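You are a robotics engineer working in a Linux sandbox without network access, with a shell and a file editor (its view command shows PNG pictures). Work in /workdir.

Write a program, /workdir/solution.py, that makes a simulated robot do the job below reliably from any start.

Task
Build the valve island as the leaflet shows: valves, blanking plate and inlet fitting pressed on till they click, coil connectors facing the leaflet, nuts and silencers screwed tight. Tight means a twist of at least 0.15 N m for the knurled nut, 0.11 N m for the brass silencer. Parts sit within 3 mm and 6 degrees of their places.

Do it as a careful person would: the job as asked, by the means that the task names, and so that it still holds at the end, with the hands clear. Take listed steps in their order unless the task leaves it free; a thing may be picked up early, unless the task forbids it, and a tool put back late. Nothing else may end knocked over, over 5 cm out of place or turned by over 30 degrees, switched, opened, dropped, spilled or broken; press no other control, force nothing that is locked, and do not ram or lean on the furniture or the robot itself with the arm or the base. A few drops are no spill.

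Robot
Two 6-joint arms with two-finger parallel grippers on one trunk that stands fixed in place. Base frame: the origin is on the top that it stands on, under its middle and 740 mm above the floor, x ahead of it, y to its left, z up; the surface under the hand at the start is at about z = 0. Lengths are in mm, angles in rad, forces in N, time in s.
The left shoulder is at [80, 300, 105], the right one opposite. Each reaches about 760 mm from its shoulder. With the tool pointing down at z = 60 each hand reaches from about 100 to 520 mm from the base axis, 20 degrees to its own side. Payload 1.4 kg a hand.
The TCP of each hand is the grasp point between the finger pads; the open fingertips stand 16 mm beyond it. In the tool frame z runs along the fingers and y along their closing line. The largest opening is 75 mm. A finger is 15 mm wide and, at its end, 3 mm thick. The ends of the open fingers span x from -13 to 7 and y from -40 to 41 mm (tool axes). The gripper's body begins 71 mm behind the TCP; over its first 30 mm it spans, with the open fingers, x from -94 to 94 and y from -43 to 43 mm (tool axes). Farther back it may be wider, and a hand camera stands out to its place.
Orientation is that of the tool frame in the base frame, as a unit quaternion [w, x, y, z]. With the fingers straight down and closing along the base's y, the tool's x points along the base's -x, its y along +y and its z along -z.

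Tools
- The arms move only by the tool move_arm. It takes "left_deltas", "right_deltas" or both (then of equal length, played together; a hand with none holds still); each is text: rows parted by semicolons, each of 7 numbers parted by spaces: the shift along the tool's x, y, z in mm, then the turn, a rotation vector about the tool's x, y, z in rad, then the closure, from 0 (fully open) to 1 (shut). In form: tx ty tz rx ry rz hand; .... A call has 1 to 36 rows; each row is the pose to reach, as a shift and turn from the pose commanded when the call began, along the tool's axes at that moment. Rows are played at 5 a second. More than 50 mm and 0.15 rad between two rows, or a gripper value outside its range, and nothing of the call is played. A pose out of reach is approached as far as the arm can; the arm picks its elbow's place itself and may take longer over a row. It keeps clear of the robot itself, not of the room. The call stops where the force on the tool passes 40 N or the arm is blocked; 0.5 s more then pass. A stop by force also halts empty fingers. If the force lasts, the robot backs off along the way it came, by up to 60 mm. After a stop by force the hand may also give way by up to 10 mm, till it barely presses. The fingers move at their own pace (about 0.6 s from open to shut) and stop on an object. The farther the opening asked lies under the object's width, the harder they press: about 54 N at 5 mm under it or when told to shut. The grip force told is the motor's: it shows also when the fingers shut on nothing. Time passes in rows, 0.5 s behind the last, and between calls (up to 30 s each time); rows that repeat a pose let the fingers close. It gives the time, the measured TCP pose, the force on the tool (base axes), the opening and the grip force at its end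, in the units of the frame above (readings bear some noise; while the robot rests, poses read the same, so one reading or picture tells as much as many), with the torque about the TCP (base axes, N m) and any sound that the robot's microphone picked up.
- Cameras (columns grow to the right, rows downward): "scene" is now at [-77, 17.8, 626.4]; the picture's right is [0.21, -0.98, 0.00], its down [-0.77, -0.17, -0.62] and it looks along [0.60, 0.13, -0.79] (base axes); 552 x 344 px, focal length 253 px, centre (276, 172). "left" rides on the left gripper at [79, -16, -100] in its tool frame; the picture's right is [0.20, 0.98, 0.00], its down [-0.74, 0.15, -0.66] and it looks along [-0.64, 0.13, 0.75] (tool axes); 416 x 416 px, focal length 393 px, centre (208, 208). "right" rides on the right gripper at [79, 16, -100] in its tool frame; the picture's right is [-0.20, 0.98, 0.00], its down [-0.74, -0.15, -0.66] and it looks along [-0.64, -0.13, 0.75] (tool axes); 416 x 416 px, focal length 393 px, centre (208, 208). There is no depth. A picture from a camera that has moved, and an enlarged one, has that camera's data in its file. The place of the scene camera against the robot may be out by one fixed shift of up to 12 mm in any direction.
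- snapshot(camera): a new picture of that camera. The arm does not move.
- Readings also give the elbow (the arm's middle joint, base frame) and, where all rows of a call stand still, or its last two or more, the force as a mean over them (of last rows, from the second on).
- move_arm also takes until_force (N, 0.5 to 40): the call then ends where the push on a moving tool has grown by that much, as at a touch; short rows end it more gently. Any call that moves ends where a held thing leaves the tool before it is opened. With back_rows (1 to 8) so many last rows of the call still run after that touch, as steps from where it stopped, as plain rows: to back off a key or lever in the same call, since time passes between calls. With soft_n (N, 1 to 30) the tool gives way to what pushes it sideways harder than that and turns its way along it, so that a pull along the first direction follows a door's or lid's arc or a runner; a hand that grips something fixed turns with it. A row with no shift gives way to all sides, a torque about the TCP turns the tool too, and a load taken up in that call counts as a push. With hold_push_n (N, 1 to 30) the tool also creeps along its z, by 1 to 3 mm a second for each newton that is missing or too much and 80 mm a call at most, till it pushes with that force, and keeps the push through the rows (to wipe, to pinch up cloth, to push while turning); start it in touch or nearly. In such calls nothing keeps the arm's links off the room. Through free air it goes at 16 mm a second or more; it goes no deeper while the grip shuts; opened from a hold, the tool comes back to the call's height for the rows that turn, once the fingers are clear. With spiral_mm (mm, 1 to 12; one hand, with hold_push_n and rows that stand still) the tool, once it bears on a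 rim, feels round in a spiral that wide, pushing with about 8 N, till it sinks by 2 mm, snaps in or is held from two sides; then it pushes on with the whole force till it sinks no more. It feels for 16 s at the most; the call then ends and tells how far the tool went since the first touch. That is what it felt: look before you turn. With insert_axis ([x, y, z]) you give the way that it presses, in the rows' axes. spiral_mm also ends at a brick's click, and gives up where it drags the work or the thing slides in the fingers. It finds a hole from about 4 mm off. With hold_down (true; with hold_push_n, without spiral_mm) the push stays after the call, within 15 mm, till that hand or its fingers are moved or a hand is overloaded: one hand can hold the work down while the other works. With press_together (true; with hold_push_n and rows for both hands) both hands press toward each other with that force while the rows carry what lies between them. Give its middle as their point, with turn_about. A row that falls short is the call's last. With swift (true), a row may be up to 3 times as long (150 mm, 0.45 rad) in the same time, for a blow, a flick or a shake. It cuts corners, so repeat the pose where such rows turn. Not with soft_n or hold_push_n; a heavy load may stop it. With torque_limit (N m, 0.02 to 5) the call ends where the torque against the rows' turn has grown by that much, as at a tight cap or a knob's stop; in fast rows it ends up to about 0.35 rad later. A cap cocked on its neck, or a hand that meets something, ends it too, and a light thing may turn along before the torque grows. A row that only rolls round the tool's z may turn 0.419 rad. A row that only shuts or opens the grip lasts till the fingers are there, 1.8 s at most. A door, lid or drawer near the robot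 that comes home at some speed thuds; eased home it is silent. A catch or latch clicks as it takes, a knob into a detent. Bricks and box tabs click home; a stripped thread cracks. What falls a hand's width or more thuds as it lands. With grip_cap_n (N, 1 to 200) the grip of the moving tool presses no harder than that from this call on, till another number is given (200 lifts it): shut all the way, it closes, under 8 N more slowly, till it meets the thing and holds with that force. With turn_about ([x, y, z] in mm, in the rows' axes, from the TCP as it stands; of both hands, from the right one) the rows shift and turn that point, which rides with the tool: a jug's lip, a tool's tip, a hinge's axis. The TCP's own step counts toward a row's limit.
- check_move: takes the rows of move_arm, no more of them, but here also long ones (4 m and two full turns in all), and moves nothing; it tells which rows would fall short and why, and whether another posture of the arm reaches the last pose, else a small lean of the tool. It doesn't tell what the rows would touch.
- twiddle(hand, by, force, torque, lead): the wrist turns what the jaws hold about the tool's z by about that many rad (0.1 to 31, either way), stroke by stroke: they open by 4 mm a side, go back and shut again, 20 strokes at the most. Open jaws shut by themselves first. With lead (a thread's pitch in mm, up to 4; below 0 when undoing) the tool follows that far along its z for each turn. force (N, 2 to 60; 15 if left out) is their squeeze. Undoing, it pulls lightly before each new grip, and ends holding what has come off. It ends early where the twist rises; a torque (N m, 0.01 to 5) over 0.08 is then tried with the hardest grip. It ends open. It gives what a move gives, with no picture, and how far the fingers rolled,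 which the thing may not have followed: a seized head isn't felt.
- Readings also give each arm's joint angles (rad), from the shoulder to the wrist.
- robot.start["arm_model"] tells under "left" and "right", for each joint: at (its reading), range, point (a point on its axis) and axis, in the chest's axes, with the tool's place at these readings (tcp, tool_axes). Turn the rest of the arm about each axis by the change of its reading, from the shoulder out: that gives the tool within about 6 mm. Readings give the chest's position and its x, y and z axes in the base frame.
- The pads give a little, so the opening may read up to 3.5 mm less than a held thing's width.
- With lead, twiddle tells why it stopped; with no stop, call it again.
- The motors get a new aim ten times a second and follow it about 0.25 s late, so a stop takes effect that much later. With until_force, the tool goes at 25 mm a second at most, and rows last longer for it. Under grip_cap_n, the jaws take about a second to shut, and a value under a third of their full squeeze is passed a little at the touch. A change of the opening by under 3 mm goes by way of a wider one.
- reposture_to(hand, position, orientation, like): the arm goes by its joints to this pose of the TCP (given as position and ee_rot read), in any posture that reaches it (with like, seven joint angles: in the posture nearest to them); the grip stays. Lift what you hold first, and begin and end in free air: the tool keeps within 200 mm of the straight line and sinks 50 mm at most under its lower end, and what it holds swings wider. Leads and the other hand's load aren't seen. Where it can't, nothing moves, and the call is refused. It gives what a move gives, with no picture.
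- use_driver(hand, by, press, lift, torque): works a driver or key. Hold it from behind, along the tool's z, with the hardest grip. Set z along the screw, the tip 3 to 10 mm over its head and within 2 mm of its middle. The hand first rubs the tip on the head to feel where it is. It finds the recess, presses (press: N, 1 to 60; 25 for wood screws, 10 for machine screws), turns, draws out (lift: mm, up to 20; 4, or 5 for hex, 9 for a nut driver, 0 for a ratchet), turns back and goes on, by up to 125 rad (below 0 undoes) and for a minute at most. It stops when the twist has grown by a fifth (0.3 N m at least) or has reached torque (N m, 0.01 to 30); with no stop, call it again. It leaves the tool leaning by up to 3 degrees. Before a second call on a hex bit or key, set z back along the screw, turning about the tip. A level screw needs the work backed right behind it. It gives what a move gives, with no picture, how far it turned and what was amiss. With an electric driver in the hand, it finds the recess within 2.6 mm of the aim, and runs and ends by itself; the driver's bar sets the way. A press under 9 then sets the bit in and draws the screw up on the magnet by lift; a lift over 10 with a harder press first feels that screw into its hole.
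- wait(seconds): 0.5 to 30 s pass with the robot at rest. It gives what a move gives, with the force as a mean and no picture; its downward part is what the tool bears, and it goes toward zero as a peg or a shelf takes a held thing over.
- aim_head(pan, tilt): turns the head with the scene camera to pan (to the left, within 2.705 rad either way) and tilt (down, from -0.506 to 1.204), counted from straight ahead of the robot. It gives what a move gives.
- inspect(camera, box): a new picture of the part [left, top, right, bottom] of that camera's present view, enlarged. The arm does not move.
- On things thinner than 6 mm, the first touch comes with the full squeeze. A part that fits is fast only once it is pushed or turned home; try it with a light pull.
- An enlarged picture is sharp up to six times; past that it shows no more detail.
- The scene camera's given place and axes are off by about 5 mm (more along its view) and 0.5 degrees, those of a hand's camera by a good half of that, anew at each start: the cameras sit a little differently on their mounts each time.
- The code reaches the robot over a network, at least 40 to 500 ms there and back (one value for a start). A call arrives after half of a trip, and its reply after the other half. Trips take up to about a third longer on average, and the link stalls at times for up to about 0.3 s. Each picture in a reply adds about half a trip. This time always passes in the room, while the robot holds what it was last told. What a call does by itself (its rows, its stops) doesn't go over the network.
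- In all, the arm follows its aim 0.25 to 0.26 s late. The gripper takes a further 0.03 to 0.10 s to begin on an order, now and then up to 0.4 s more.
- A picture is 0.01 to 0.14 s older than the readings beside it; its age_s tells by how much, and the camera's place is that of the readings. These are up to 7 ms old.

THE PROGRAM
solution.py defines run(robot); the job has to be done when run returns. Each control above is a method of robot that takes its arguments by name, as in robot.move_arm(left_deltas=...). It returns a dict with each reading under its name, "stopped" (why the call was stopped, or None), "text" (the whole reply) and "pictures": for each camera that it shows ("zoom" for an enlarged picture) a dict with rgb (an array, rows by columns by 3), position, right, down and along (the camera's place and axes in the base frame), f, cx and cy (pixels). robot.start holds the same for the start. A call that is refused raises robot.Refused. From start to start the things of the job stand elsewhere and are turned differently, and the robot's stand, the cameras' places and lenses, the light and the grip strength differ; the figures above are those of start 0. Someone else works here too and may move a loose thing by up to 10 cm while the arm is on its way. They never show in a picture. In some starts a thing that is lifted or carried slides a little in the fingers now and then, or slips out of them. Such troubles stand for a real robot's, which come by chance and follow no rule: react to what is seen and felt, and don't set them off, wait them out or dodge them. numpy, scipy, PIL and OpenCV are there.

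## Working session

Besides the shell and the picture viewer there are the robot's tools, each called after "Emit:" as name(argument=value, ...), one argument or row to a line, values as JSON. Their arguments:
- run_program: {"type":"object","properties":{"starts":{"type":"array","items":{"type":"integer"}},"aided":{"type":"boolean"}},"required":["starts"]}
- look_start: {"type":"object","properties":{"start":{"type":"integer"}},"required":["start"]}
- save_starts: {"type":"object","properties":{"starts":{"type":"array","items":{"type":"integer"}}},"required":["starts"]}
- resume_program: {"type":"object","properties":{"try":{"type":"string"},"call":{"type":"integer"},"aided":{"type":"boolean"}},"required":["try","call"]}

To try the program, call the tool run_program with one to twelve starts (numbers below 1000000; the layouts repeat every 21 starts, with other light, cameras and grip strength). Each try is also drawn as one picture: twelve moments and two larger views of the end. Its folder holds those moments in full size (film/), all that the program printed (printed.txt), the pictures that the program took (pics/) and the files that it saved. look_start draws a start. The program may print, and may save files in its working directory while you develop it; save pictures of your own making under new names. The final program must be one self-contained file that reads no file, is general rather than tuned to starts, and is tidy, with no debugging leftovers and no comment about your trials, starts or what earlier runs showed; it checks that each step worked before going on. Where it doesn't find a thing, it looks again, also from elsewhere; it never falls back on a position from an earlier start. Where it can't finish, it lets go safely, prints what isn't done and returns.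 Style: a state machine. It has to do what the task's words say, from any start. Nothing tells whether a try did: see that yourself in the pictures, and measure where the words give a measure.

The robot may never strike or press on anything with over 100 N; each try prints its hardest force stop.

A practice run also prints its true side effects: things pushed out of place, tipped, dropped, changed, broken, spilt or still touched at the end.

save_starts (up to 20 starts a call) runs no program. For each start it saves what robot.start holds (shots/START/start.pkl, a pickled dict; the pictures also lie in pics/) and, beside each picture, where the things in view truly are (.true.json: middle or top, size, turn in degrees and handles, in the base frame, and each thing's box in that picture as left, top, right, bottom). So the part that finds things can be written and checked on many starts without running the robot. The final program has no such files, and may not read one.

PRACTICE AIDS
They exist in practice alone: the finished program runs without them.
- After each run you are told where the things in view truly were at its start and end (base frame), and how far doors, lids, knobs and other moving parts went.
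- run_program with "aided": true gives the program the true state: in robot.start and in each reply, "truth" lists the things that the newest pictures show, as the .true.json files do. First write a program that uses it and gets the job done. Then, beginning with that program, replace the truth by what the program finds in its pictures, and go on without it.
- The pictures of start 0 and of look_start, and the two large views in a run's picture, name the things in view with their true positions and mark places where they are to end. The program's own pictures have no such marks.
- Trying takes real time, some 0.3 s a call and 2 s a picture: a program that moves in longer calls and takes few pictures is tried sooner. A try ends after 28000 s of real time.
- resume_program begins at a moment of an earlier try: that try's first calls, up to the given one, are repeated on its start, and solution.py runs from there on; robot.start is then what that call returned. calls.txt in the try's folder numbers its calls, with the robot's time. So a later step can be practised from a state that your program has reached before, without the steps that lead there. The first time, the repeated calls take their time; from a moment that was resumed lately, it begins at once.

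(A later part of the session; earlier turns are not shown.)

```bash
cd /workdir; wc -l src/*; cat src/k_job.py
```

```text
   120 src/a_geom.py
   149 src/b_shapes.py
   108 src/c_parts.py
   212 src/d_fit.py
   392 src/e_arm.py
   127 src/f_see.py
   329 src/g_parts.py
   232 src/h_world.py
   409 src/i_plan.py
   293 src/j_skills.py
   559 src/k_job.py
  2930 total
# ----------------------------------------------------------------------------------------------------------
# The job
# ----------------------------------------------------------------------------------------------------------

State = enum.Enum("State", "FIND_MANIFOLD READ_LEAFLET SURVEY CALIBRATE CHOOSE SEARCH PEER EXAMINE FETCH PUSH "
                           "SET_DOWN INSERT SEAT VERIFY PRESS ALIGN SCREW RECOVER FINISH")

# So many states may pass without one more part done; trouble counts as several.
PATIENCE, TROUBLE_COSTS = 160, 7


class Job:
    """Each state is the method of its name, and gives the next state. Trouble in any of them leads to RECOVER."""

    def __init__(self, robot):
        self.robot, self.head = robot, Head(robot)
        self.world = World([Arm(robot, side) for side in ("left", "right")])
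        self.worker = Worker(self.world.arms[0], self.world)
        self.slot = self.part = self.move = self.pushed = None
        self.searches, self.peers_left, self.most_done, self.patience = 0, 0, 0, PATIENCE

    @property
    def arm(self):
        return self.worker.arm

    def run(self, state=State.FIND_MANIFOLD):
        while state:
            checkpoint(self, state)
            try:
                state = getattr(self, state.name.lower())()
                self.patience -= 1
            except (Trouble, self.robot.Refused) as trouble:
                trace("TROUBLE", trouble)
                state = State.RECOVER
                self.patience -= TROUBLE_COSTS
            done = sum(slot.done for slot in self.world.slots)
            if done > self.most_done:
                self.most_done, self.patience = done, PATIENCE
            if state and self.patience <= -4 * TROUBLE_COSTS * bool(self.arm.load):
                state = State.FINISH

    # Keeping the arms out of the way

    def park(self, arm, posture=None):
        goal = arm.home if posture is None else posture
        if np.abs(arm.q - goal).max() > 5 * DEG:
            Worker(arm, self.world).travel(goal)

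    def employ(self, arm):
        """Parks the other arm. True if this one is ready for work, False if it has yet to be calibrated."""
        if arm is not self.arm:
            self.park(self.arm)
            self.worker = Worker(arm, self.world)
        return arm.calibrated

    # Getting to know the workplace

    def find_manifold(self):
        world, head = self.world, self.head
        pictures = itertools.chain([head.whole], (head.face(np.array([350, y, 0])) for y in (0, 250, -250)))
        rough = next((T for T in map(spot_manifold, pictures) if T is not None), None)
        if rough is not None:
            world.arms.sort(key=lambda arm: norm(arm.foot - rough[:3, 3]))
            world.arms[0].home = world.arms[0].swung_out
        for arm in world.arms:
            arm.anchor()
            arm.play([np.r_[arm.q[0], arm.home[1:]], arm.home])
        if rough is None:
            raise Trouble("no manifold in sight")
        self.worker = Worker(world.arms[0], world)
        head.face(rough[:3, 3])
        picture = head.picture(apply(rough, MANIFOLD.corners), 40)
        M = fit_manifold(picture, rough)
        if M is None:
            raise Trouble("the manifold can't be made out")
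        head.table, head.correction = table_colour(picture, M), shift(z=-M[2, 3])
        world.M = pose(rz(yaw_of(M)), M[:3, 3] * [1, 1, 0])
        world.fixtures = [(MANIFOLD, world.M, 4), (MANIFOLD_BASE, world.M, 4)]
        rack = find_rack(head.picture(apply(world.M, rectangle(-200, 200, 70, 170, 20)), 30), world.M)
        if rack is not None:
            world.fixtures.append((RACK, rack, 4))
        return State.READ_LEAFLET

    def read_leaflet(self):
        world = self.world
        for posture, margin in ((self.arm.swung_out, 50), (self.arm.swung_out, 120), (self.arm.drawn_in, 80)):
            self.park(self.arm, posture)
            picture = self.head.picture(apply(world.M, box(-250, 250, 220, 400, 0, 265).corners[[0, 1, 6, 7]]), margin)
            sheet = find_leaflet(picture, world.M)
            order = sheet is not None and read_order(self.head.picture(apply(sheet, [147, 65, 0]), 70), sheet)
            trace("leaflet", sheet is not None, order)
            if order:
                world.fixtures.append((EASEL, pose(rz(yaw_of(sheet)), sheet[:3, 3] * [1, 1, 0]), 8))
                world.slots = island_slots(order)
                return State.SURVEY
        raise Trouble("the leaflet can't be read")

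    def scan_table(self, near, enough):
        """Goes with the head camera over what it has not seen of the table, from a point outward, till enough() holds."""
        world = self.world
        tiles = [apply(world.M, rectangle(x - 100, x + 100, y - 100, y + 100, 20))
                 for x in range(-600, 601, 200) for y in (-200, 0, 200)]
        for tile in sorted(tiles, key=lambda t: norm(t.mean(0) - near)):
            if not enough() and (world.likely[norm(world.cells() - tile.mean(0)) < 130] > 0.5).sum() > 2:
                world.notice(self.head, self.head.picture(tile, 45), tile.mean(0), 112)

    def survey(self):
        self.scan_table(apply(self.world.M, [-2000, 0, 0]), lambda: False)
        self.world.forget_surplus()
        return State.CALIBRATE

    def calibrate(self):
        """Has the hand look at the manifold from several postures; this also shows what lies behind it."""
        world, worker, arm = self.world, self.worker, self.arm
        worker.set_opening(FULL_OPENING)
        views = [(apply(world.M, [x, 20, DECK]), roll * DEG) for x, roll in ((-130, 0), (130, 0), (0, 50), (0, -50))]
        for posture in (arm.q, arm.home, arm.drawn_in):
            if arm.mount_support < 0.72:
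                self.park(arm, posture)
                arm.find_fingers()
                trace("fingers", d6(offset(arm.mount, arm.told_mount)))
        for target, roll in sorted(views[:2], key=lambda view: norm(view[0] - arm.foot)) + views[2:]:
            worker.travel(plan_view(world, arm, target, roll=roll))
            worker.sight(20 if arm.sightings else 32)
            if arm.sightings and world.missing():
                world.notice(arm, arm.picture(), target, 110)
        arm.calibrated = len(arm.sightings) >= 3
        trace("errors", arm.errors[:6] / DEG, arm.errors[6:9], arm.errors[9:] / DEG)
        if not arm.calibrated:
            raise Trouble(f"the {arm.side} hand doesn't find the manifold")
        return State.PEER if self.searches else State.SEARCH

    def last_seen(self):
        return self.world.M[:3, 3] if self.part is None else self.part.middle

    def search(self):
        """Looks for missing parts with the head, the arm out of the way now here and now there."""
        world, main = self.world, self.world.arms[0]
        if self.searches:
            world.grow_stale()
        self.employ(main)
        for posture in (main.swung_out, main.drawn_in)[not self.searches:]:
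            if world.missing():
                self.park(main, posture)
                self.scan_table(self.last_seen(), lambda: not world.missing())
        self.searches, self.peers_left = self.searches + 1, 20 if self.searches else 10
        return State.PEER

    def peer(self):
        """Looks for missing parts with a hand: at a doubtful find, or at one of the places that the head could not see."""
        world = self.world
        if not world.missing():
            return State.CHOOSE
        if not self.peers_left:
            if self.slot and not any(p.kind == self.slot.kind for p in world.loose):
                self.patience -= 4 * TROUBLE_COSTS
                raise Trouble(f"no {self.slot.kind} is to be found")
            return State.CHOOSE
        find = next((p for p in world.doubtful() if not any(map(p.overlaps, world.not_found))), None)
        point = find.middle if find else world.hiding_place(self.last_seen())
        trace("peer", world.missing(), point, apply(inv(world.M), point))
        if not self.employ(self.arm_for(point)):
            return State.CALIBRATE
        self.peers_left -= not find
        world.looked_at(point)
        viewer, picture = self.view_of(point, find)
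        found = world.notice(viewer, picture, point, 110, find)
        if find and not any(p.overlaps(find) and p.quality > CERTAIN for p in found):
            world.not_found.append(find)
        show("peer", picture, [(p.shape, p.T) for p in world.loose])
        lost = world.astray & set(world.missing())
        if lost and viewer is self.arm and world.cluttered(point):
            self.worker.look_round(point, lost)
        return State.PEER

    # Deciding

    def choose(self):
        """Picks the next part of the leaflet's present step, nearest first, and the way to handle it."""
        world = self.world
        world.heed_clicks(self.arm)
        world.forget_surplus()
        waiting = [s for s in world.slots if not s.done]
        if not waiting:
            return State.FINISH
        self.slot, self.pushed = min(waiting, key=lambda s: (s.step, not s.filled)), None
        if self.slot.filled:
            return State.VERIFY
        pairs = [(p, s) for p in world.loose for s in waiting if p.kind == s.kind and not s.filled]
        pairs.sort(key=lambda pair: norm(pair[0].middle - world.arms[0].foot))
        due = [(p, s) for p, s in pairs if s.step == self.slot.step]
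        if not due:
            return State.SEARCH
        in_the_way = [(p, s) for p, s in pairs if any(0 < norm(p.middle - other.middle) < 120 for other, _ in due)]
        choices = itertools.chain((self.bring_out(p, s) for p, s in pairs if not p.spaced),
                                  (self.take_on(p, s, aside=False) for p, s in due),
                                  (self.push_on(p) for p in dict(due)),
                                  (self.take_on(p, s, aside=True) for p, s in dict(in_the_way).items()))
        state = next(filter(None, choices), None)
        if state is None:
            due[0][0].checked = False
            raise Trouble(f"the {due[0][0].kind} can't be got at")
        return state

    def bring_out(self, part, slot):
        """The state that begins to bring a part into the open while it can still be got at; None if there is no need."""
        world = self.world
        coming = [(s.shape, world.M @ s.seat, 4) for s in world.slots
                  if not s.filled and s.step <= slot.step and s is not slot]
        move = plan_move(world, part, slot, True, coming)
        state = None
        if move is None or move.play < 2.8:
            trace("hemmed in", part.kind, part.middle)
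            state = self.take_on(part, slot, slot.step > self.slot.step, 2.8 if move else 0) or self.push_on(part)
        part.spaced = state is None
        return state

    def take_on(self, part, slot, aside, play=0):
        """The state that begins to move this part, or None if it can't be gripped with so much play."""
        self.part = part
        if not part.checked:
            return State.EXAMINE
        self.move = plan_move(self.world, part, slot, aside)
        if self.move is None or self.move.play < play:
            return None
        self.slot = slot
        return State.FETCH if self.employ(self.move.arm) else State.CALIBRATE

    def push_on(self, part):
        """The state that begins to push or rake this part to where it can be gripped, or None."""
        world = self.world
        arms = sorted(world.arms, key=lambda a: abs(norm(part.middle - a.foot) - 380))
        for arm in arms:
            if plan_push(arm, part, world.in_the_way_of(arm, part)):
                self.pushed = part
                return State.PUSH if self.employ(arm) else State.CALIBRATE
        arm = arms[0]
        raking = norm(part.middle - arm.foot) > 600 and plan_rake(world, arm, part)
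        if not raking:
            return None
        (self.part, self.move), self.pushed = raking, part
        if not self.part.checked:
            return State.EXAMINE
        return State.FETCH if self.employ(arm) else State.CALIBRATE

    def arm_for(self, point):
        """The arm that is best placed to look at a point."""
        return min(self.world.arms, key=lambda a: abs(norm(point - a.foot) - 330) - 150 * (a is self.arm))

    def view_of(self, point, part=None):
        """The hand, or where that can't see the point the head, and its picture of the point."""
        try:
            self.worker.face(point, part=part)
            return self.arm, self.arm.picture()
        except Trouble:
            self.park(self.arm, self.arm.drawn_in if abs(bearing(self.arm, point)) > 1 else None)
            return self.head, self.head.picture(point, 130)

    def examine(self):
        """Looks at the part from close by, which tells how it lies and whether it is still there."""
        world, part = self.world, self.part
        if not self.employ(self.arm_for(part.middle)):
            return State.CALIBRATE
        viewer, picture = self.view_of(part.middle, part)
        found = [p for p in world.notice(viewer, picture, part.middle, 120, part) if p.kind == part.kind]
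        show("examine", picture, [(p.shape, p.T) for p in world.loose])
        trace("examine", part.kind, [(p.quality, d6(offset(p.T, part.T))) for p in found])
        for p in found:
            if norm(p.middle - part.middle) < 45:
                p.checked, p.spaced = True, part.spaced
        if not any(map(part.overlaps, found)):
            world.not_found.append(part)
        unclear = part.kind in world.missing() or any(p.checked and p.quality < PLAIN for p in found)
        if unclear and part.kind in world.astray and viewer is self.arm and world.cluttered(part.middle):
            found += self.worker.look_round(part.middle, [part.kind])
        return State.SEARCH if part.kind in world.missing() and not found else State.CHOOSE

    # Handling a loose part

    def push(self):
        """Pushes or rakes a part over the table, with the closed fingers or with the long part that they hold."""
        world, worker, arm, part = self.world, self.worker, self.arm, self.pushed
        obstacles = world.obstacles(part, arm) + ([(arm.load.shape, self.move.target, 3)] if arm.load else [])

        def plan():
            held = (self.move.width, [(arm.load.shape, arm.load.T)]) if arm.load else ()
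            found = plan_push(arm, part, obstacles, *held) or plan_push(arm, part, obstacles, *held, margin=0.0)
            if found is None:
                raise Trouble(f"the {part.kind} can't be pushed")
            return found

        part.checked, top = False, apply(part.T, part.shape.corners)[:, 2].max()
        if not arm.load:
            worker.set_opening(0)
        first = plan()
        worker.approach(first.tool, top + 12 - apply(first.tool, first.contact)[2])
        worker.locate(part, 16)
        push = plan()
        if apart(push.tool, first.tool) > 25:
            worker.approach(push.tool, top + 12 - apply(push.tool, push.contact)[2])
        trace("push", part.kind, math.acos(-push.tool[2, 2]) / DEG, arm.postures(push.tool)[0] / DEG, push.step, push.riding)
        for over in (16, 4) if push.riding else (16, 0):
            hover = arm.above(push.tool, [over])[0]
            worker.move(arm.line(arm.tool, arm.true_pose(hover), 4))
            arm.settle(arm.true_pose(hover), push.contact, 1.5, 2.5, 3 * DEG)
        if push.riding:
            arm.dip(8, push.contact)
        miss = apply(arm.tool, push.contact) - apply(push.tool, push.contact)
        trace("touch", miss)
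        path = arm.line(arm.tool, shift(*push.step + miss * UP) @ push.tool, 5)
        worker.move([arm.pushing(q, 3 * push.riding, push.contact) for q in [arm.q, *path]])
        trace("pushed along", apply(arm.tool, push.contact) - apply(push.tool, push.contact))
        part.T = shift(*push.step) @ part.T
        worker.rise(top + 15)
        return State.SET_DOWN if arm.load else State.CHOOSE

    def fetch(self):
        world, worker, arm, part, move = self.world, self.worker, self.arm, self.part, self.move

        def hand():
            return (spun_like(part.T, move.source) if part.kind in ROUND else part.T) @ move.grip

        opening, play = best_opening(arm, hand(), move.width, world.obstacles(part, arm))
        trace("fetch", arm.side, part.kind, "tilt", math.asin(hand()[2, 0]) / DEG, "width", move.width, opening, play, move.final)
        for tool in (hand(), move.target @ move.grip):
            if not worker.may_take(tool):
                world.barred_poses[arm.side].append(tool)
                return State.CHOOSE
        world.failed_poses.append(hand())
        part.checked = False
        worker.set_opening(opening)
        over = max(hand()[2, 3], apply(part.T, part.shape.corners)[:, 2].max()) + 22 - hand()[2, 3]
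        worker.approach(hand(), over)
        worker.locate(part, 14)
        for stage in np.arange(min(over, 24), 0, -12 if play > 5 else -6):
            high = arm.true_pose(arm.above(hand(), [stage])[0])
            worker.move(arm.line(arm.tool, high, 6))
            arm.settle(high, TIP, max(0.6, play / 4), 3.0, 2 * DEG)
            if stage == 12:
                worker.locate(part, 4)
        worker.move(arm.line(arm.tool, shift(z=1) @ hand(), 4))
        arm.settle(hand(), PAD, 1.0, 1.2, 1.2 * DEG)
        trace("at grip", d6(offset(arm.tool, hand())))
        held = inv(arm.tool) @ part.T
        arm.grip([0])
        if abs(arm.width + 0.6 - move.width) > 3.5:
            raise Trouble(f"the fingers did not close on the {part.kind}")
        world.failed_poses.pop()
        world.loose.remove(part)
        planned = inv(hand()) @ part.T
        arm.load = Part(part.kind, nudge(planned, offset(held, planned) * [1, 0, 1, 0, 1, 0]), part.score, part.quality)
        worker.rise(45 if part.stray else 25)
        worker.measure_load()
        return State.PUSH if self.pushed else State.INSERT if move.final else State.SET_DOWN

    def hand_at_target(self):
        """The tool's pose that brings the load, as it now sits in the fingers, to the move's target."""
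        held = self.arm.load.T
        return self.move.target @ inv(spun_like(held, inv(self.move.grip)) if self.part.kind in ROUND else held)

    def set_down(self):
        """Puts the load on the table; if it has turned in the fingers, the hand makes up for that as far as it can."""
        world, worker, arm, part = self.world, self.worker, self.arm, self.part
        planned, level = self.move.target @ self.move.grip, lowest([(part.shape, self.move.target)])

        def hand():
            for share in (1, 0.6, 0.3, 0):
                tool = nudge(planned, share * offset(self.hand_at_target(), planned))
                tool = shift(z=level - lowest([(part.shape, tool @ arm.load.T)])) @ tool
                q, room = arm.postures(shift(z=3) @ tool)
                if room > DEG and off_the_table(tool) and clearance(arm, q, world.obstacles(arm), arm.width + 4, 1) > 0:
                    break
            return tool

        worker.approach(hand(), 14)
        with contextlib.suppress(Trouble):
            worker.measure_load()
        worker.move(arm.line(arm.tool, shift(z=2) @ hand(), 4))
        for _ in range(3):
            before = arm.tool[2, 3]
            arm.dip(5, PAD)
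            if before - arm.tool[2, 3] < 2.5:
                break
        T = arm.tool @ arm.load.T
        trace("set down", d6(offset(arm.tool, hand())))
        part.T, part.spaced = shift(z=-lowest([(part.shape, T)])) @ T, True
        worker.let_go(world.obstacles(arm))
        world.loose.append(part)
        return State.EXAMINE

    # Building

    def insert(self):
        """Carries the part over its place and gets it onto its pins or stem, or into its hole."""
        worker, arm, slot = self.worker, self.arm, self.slot
        if clearance(arm, arm.solve(self.hand_at_target()), self.world.obstacles(arm), arm.width + 3, 1) < 0:
            raise Trouble(f"the {slot} has turned in the fingers")
        worker.approach(self.hand_at_target(), slot.meets_at - slot.rests_at + 12)
        worker.sight(12)
        ahead = unit((arm.tool @ arm.mount)[:3, 2] * [1, 1, 0])
        for along, across in ((0, 0), (-1, 0), (1, 0), (0, 1), (0, -1), (-2, 0), (2, 0)):
            if worker.enter(slot, slot.catch * (along * ahead + across * np.cross(UP, ahead))):
                return State.SEAT
            arm.dip(worker.height_over(slot) - slot.meets_at - 5, arm.load.T[:3, 3])
        raise Trouble(f"the {slot} does not go in")

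    def seat(self):
        """Takes the part down to its place and pushes it home, or gives it its first turn."""
        world, worker, arm, slot = self.world, self.worker, self.arm, self.slot
        foot = arm.load.T[:3, 3]
        if slot.thread:
            arm.push(2, foot)
            centre, obstacles = (arm.tool @ arm.load.T)[:3, 3], world.obstacles(arm)
            tools = [about(rz(-a * DEG), centre) @ arm.tool for a in np.arange(0, 181, 7.5)]
            postures, room = arm.postures(np.array(tools))
            clear = [r > DEG and clearance(arm, q, obstacles, arm.width + 8, 3) >= 2 for q, r in zip(postures, room)]
            tools = tools[:1 + np.cumprod(clear[1:]).sum()]
            worker.stroke(tools, 1.5)
            trace("first stroke", len(tools) * 7.5, worker.height_over(slot))
        elif not slot.fast and not slot.snapped:
            worker.move(arm.line(arm.tool, worker.hand_for(shift(z=-1) @ worker.local @ slot.seat), 3))
            trace("down", d6(offset(arm.tool @ arm.load.T, worker.local @ slot.seat)), arm.clicks)
            worker.bear_down(slot, foot)
            slot.fast |= not slot.clicks
            trace("pushed", d6(offset(arm.tool @ arm.load.T, worker.local @ slot.seat)), arm.clicks)
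        worker.let_go(world.obstacles(arm))
        world.heed_clicks(arm, slot)
        slot.filled = True
        if slot.kind == "nut":
            slot.under.done = False
        return State.CHOOSE

    def verify(self):
        """Looks at a part on the island: is it there, and does it have to be pressed, screwed or turned straight?"""
        world, slot = self.world, self.slot
        miss = self.worker.miss_of(slot)
        felt = slot.fast if slot.thread else slot.snapped or any(s.under is slot and s.filled for s in world.slots)
        if miss is None and not felt:
            slot.filled = slot.fast = False
            self.part = Part(slot.kind, world.M @ slot.seat, 0, 1)
            world.loose.append(self.part)
            raise Trouble(f"the {slot} is not in its place")
        miss = np.zeros(6) if miss is None else miss
        slot.standing = miss[2]
        if slot.fast and slot.mendings < 2 and (slot.standing > 2.5 or slot.kind == "coil" and abs(miss[5]) > 3 * DEG):
            slot.fast, slot.mendings = False, slot.mendings + 1
        if not slot.fast:
            return State.SCREW if slot.thread else State.PRESS if slot.clicks else State.ALIGN
        slot.done = True
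        return State.CHOOSE

    def press(self):
        """Presses on top of a part that may not have clicked. One that sits in its place and stays silent is home."""
        world, worker, arm, slot = self.world, self.worker, self.arm, self.slot
        tool, contact, opening = plan_press(world, arm, slot, worker.local @ slot.seat)
        standing, had_snapped, slot.snapped = np.clip(slot.standing, 0, slot.meets_at), slot.snapped, False
        worker.set_opening(opening)
        worker.approach(tool, standing + 8)
        arm.settle(shift(z=standing + 3) @ tool, contact, 0.8, 1.5, 1.5 * DEG)
        arm.dip(5, contact)
        worker.bear_down(slot, contact)
        trace("pressed", apply(arm.tool, contact) - apply(tool, contact), slot.fast)
        worker.rise(55 if slot.kind in VALVE_COLOURS else 20)
        world.heed_clicks(arm, slot)
        if not slot.snapped and standing < 2.5:
            world.suspect(slot.or_else)
            slot.fast, slot.snapped, slot.or_else = had_snapped, True, []
        return State.VERIFY

    def align(self):
        """Closes the fingers square on a coil that has turned or stuck on its stem, and takes it down."""
        worker, arm, slot = self.worker, self.arm, self.slot
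        tool, contact, opening = plan_press(self.world, arm, slot, worker.local @ slot.seat)
        worker.set_opening(opening)
        worker.approach(tool, 48)
        for over in (36, 24, 12, np.clip(slot.standing, 0, 8)):
            hover = arm.true_pose(arm.above(tool, [over])[0])
            worker.move(arm.line(arm.tool, hover, 4))
            arm.settle(hover, contact, 1.0, 2.5, 1 * DEG)
        arm.grip([0, 0], 15)
        arm.push(3, contact)
        arm.grip([arm.width + 3.5, arm.width + 3.5, opening])
        worker.rise(50)
        slot.fast = True
        return State.CHOOSE

    def screw(self):
        """Turns the part stroke by stroke till it gets stiff, and holds in a fresh grip against the twist asked for."""
        world, worker, arm, slot = self.world, self.worker, self.arm, self.slot
        thread, opening = slot.thread, HOLDS[slot.kind][0][2] + 13
        standing = float(np.clip(slot.standing, 0, thread.length))
        centre = apply(worker.local @ slot.seat, (thread.grip_height + standing) * UP)
        stack = [s for s in world.slots if s.seat[0, 3] == slot.seat[0, 3]]
        tools = plan_strokes(arm, centre, standing, opening, world.obstacles(arm, *stack))
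        advance = thread.pitch * (len(tools) - 1) * 7.5 / 360
        trace("strokes", len(tools) * 7.5 - 7.5, math.acos(-tools[0][2, 2]) / DEG)
        worker.set_opening(opening)
        worker.approach(tools[0], 26)
        worker.move(arm.above(tools[0], (20, 15, 10, 5, 1)))
        sunk, stiff = 0.0, []
        for _ in range(int((thread.length + 5) / advance) + 4):
            arm.settle(shift(z=-sunk) @ tools[0], PAD, 2.5, 2.0, 4 * DEG)
            sink = 0.0 if stiff else min(advance, standing - sunk)
            twist = worker.stroke(shift(z=-sunk) @ tools[:6 if stiff else None], sink,
                                  8 if standing - sunk - sink < 1 else 30)
            trace("stroke", twist, arm.width, d6(offset(arm.tool @ shift(*PAD), shift(z=-sunk - sink) @ tools[-1] @ shift(*PAD))))
            if abs(arm.width + 13 - opening) > 4:
                raise Trouble(f"the fingers did not close on the {slot}")
            sunk, stiff = sunk + sink, stiff + [twist] if twist > STIFF else []
            slot.fast = len(stiff) > 1 and max(stiff) >= thread.tight + (FREE_TWIST if len(stiff) < 3 else 0)
            if slot.fast:
                arm.grip([opening])
                worker.rise(32)
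                return State.CHOOSE
            worker.swing_back(shift(z=-sunk) @ tools, opening)
        raise Trouble(f"the {slot} does not get tight")

    # Trouble, and the end

    def recover(self):
        """Takes the hand up and away from whatever went wrong. A load gets one more try, and is then put back."""
        world, worker, arm, move = self.world, self.worker, self.arm, self.move
        arm.anchor()
        if not world.slots:
            return State.FIND_MANIFOLD
        if arm.load and arm.width > EMPTY:
            move.troubles += 1
            if move.troubles == 2:
                world.failed_poses.append(move.target @ move.grip)
                move.target, move.final = move.source, False
            worker.rise(20)
            return State.INSERT if move.final else State.SET_DOWN
        if self.part:
            world.astray.add(self.part.kind)
        if arm.load:
            T, arm.load = arm.tool @ arm.load.T, None
            self.part.T = shift(z=world.ground(T[:3, 3]) - lowest([(self.part.shape, T)])) @ T
            world.loose.append(self.part)
        if arm.opening == 0 and arm.width > 2:
            arm.grip([arm.width + 10])
        if height(arm, arm.q) < 110:
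            worker.rise(min(120 - height(arm, arm.q), 60))
        if not arm.calibrated:
            return State.CALIBRATE
        return State.EXAMINE if self.part in world.loose and not self.part.checked else State.CHOOSE

    def finish(self):
        try:
            if self.arm.load:
                self.worker.let_go(self.world.obstacles(self.arm))
            self.park(self.arm)
        except (Trouble, self.robot.Refused) as trouble:
            print("The arm could not be parked:", trouble)
        undone = [str(s) for s in self.world.slots if not s.done] if self.world.slots else ["all of it"]
        print("Not done: " + ", ".join(undone) if undone else "The valve island is built.")


def run(robot):
    Job(robot).run()
```

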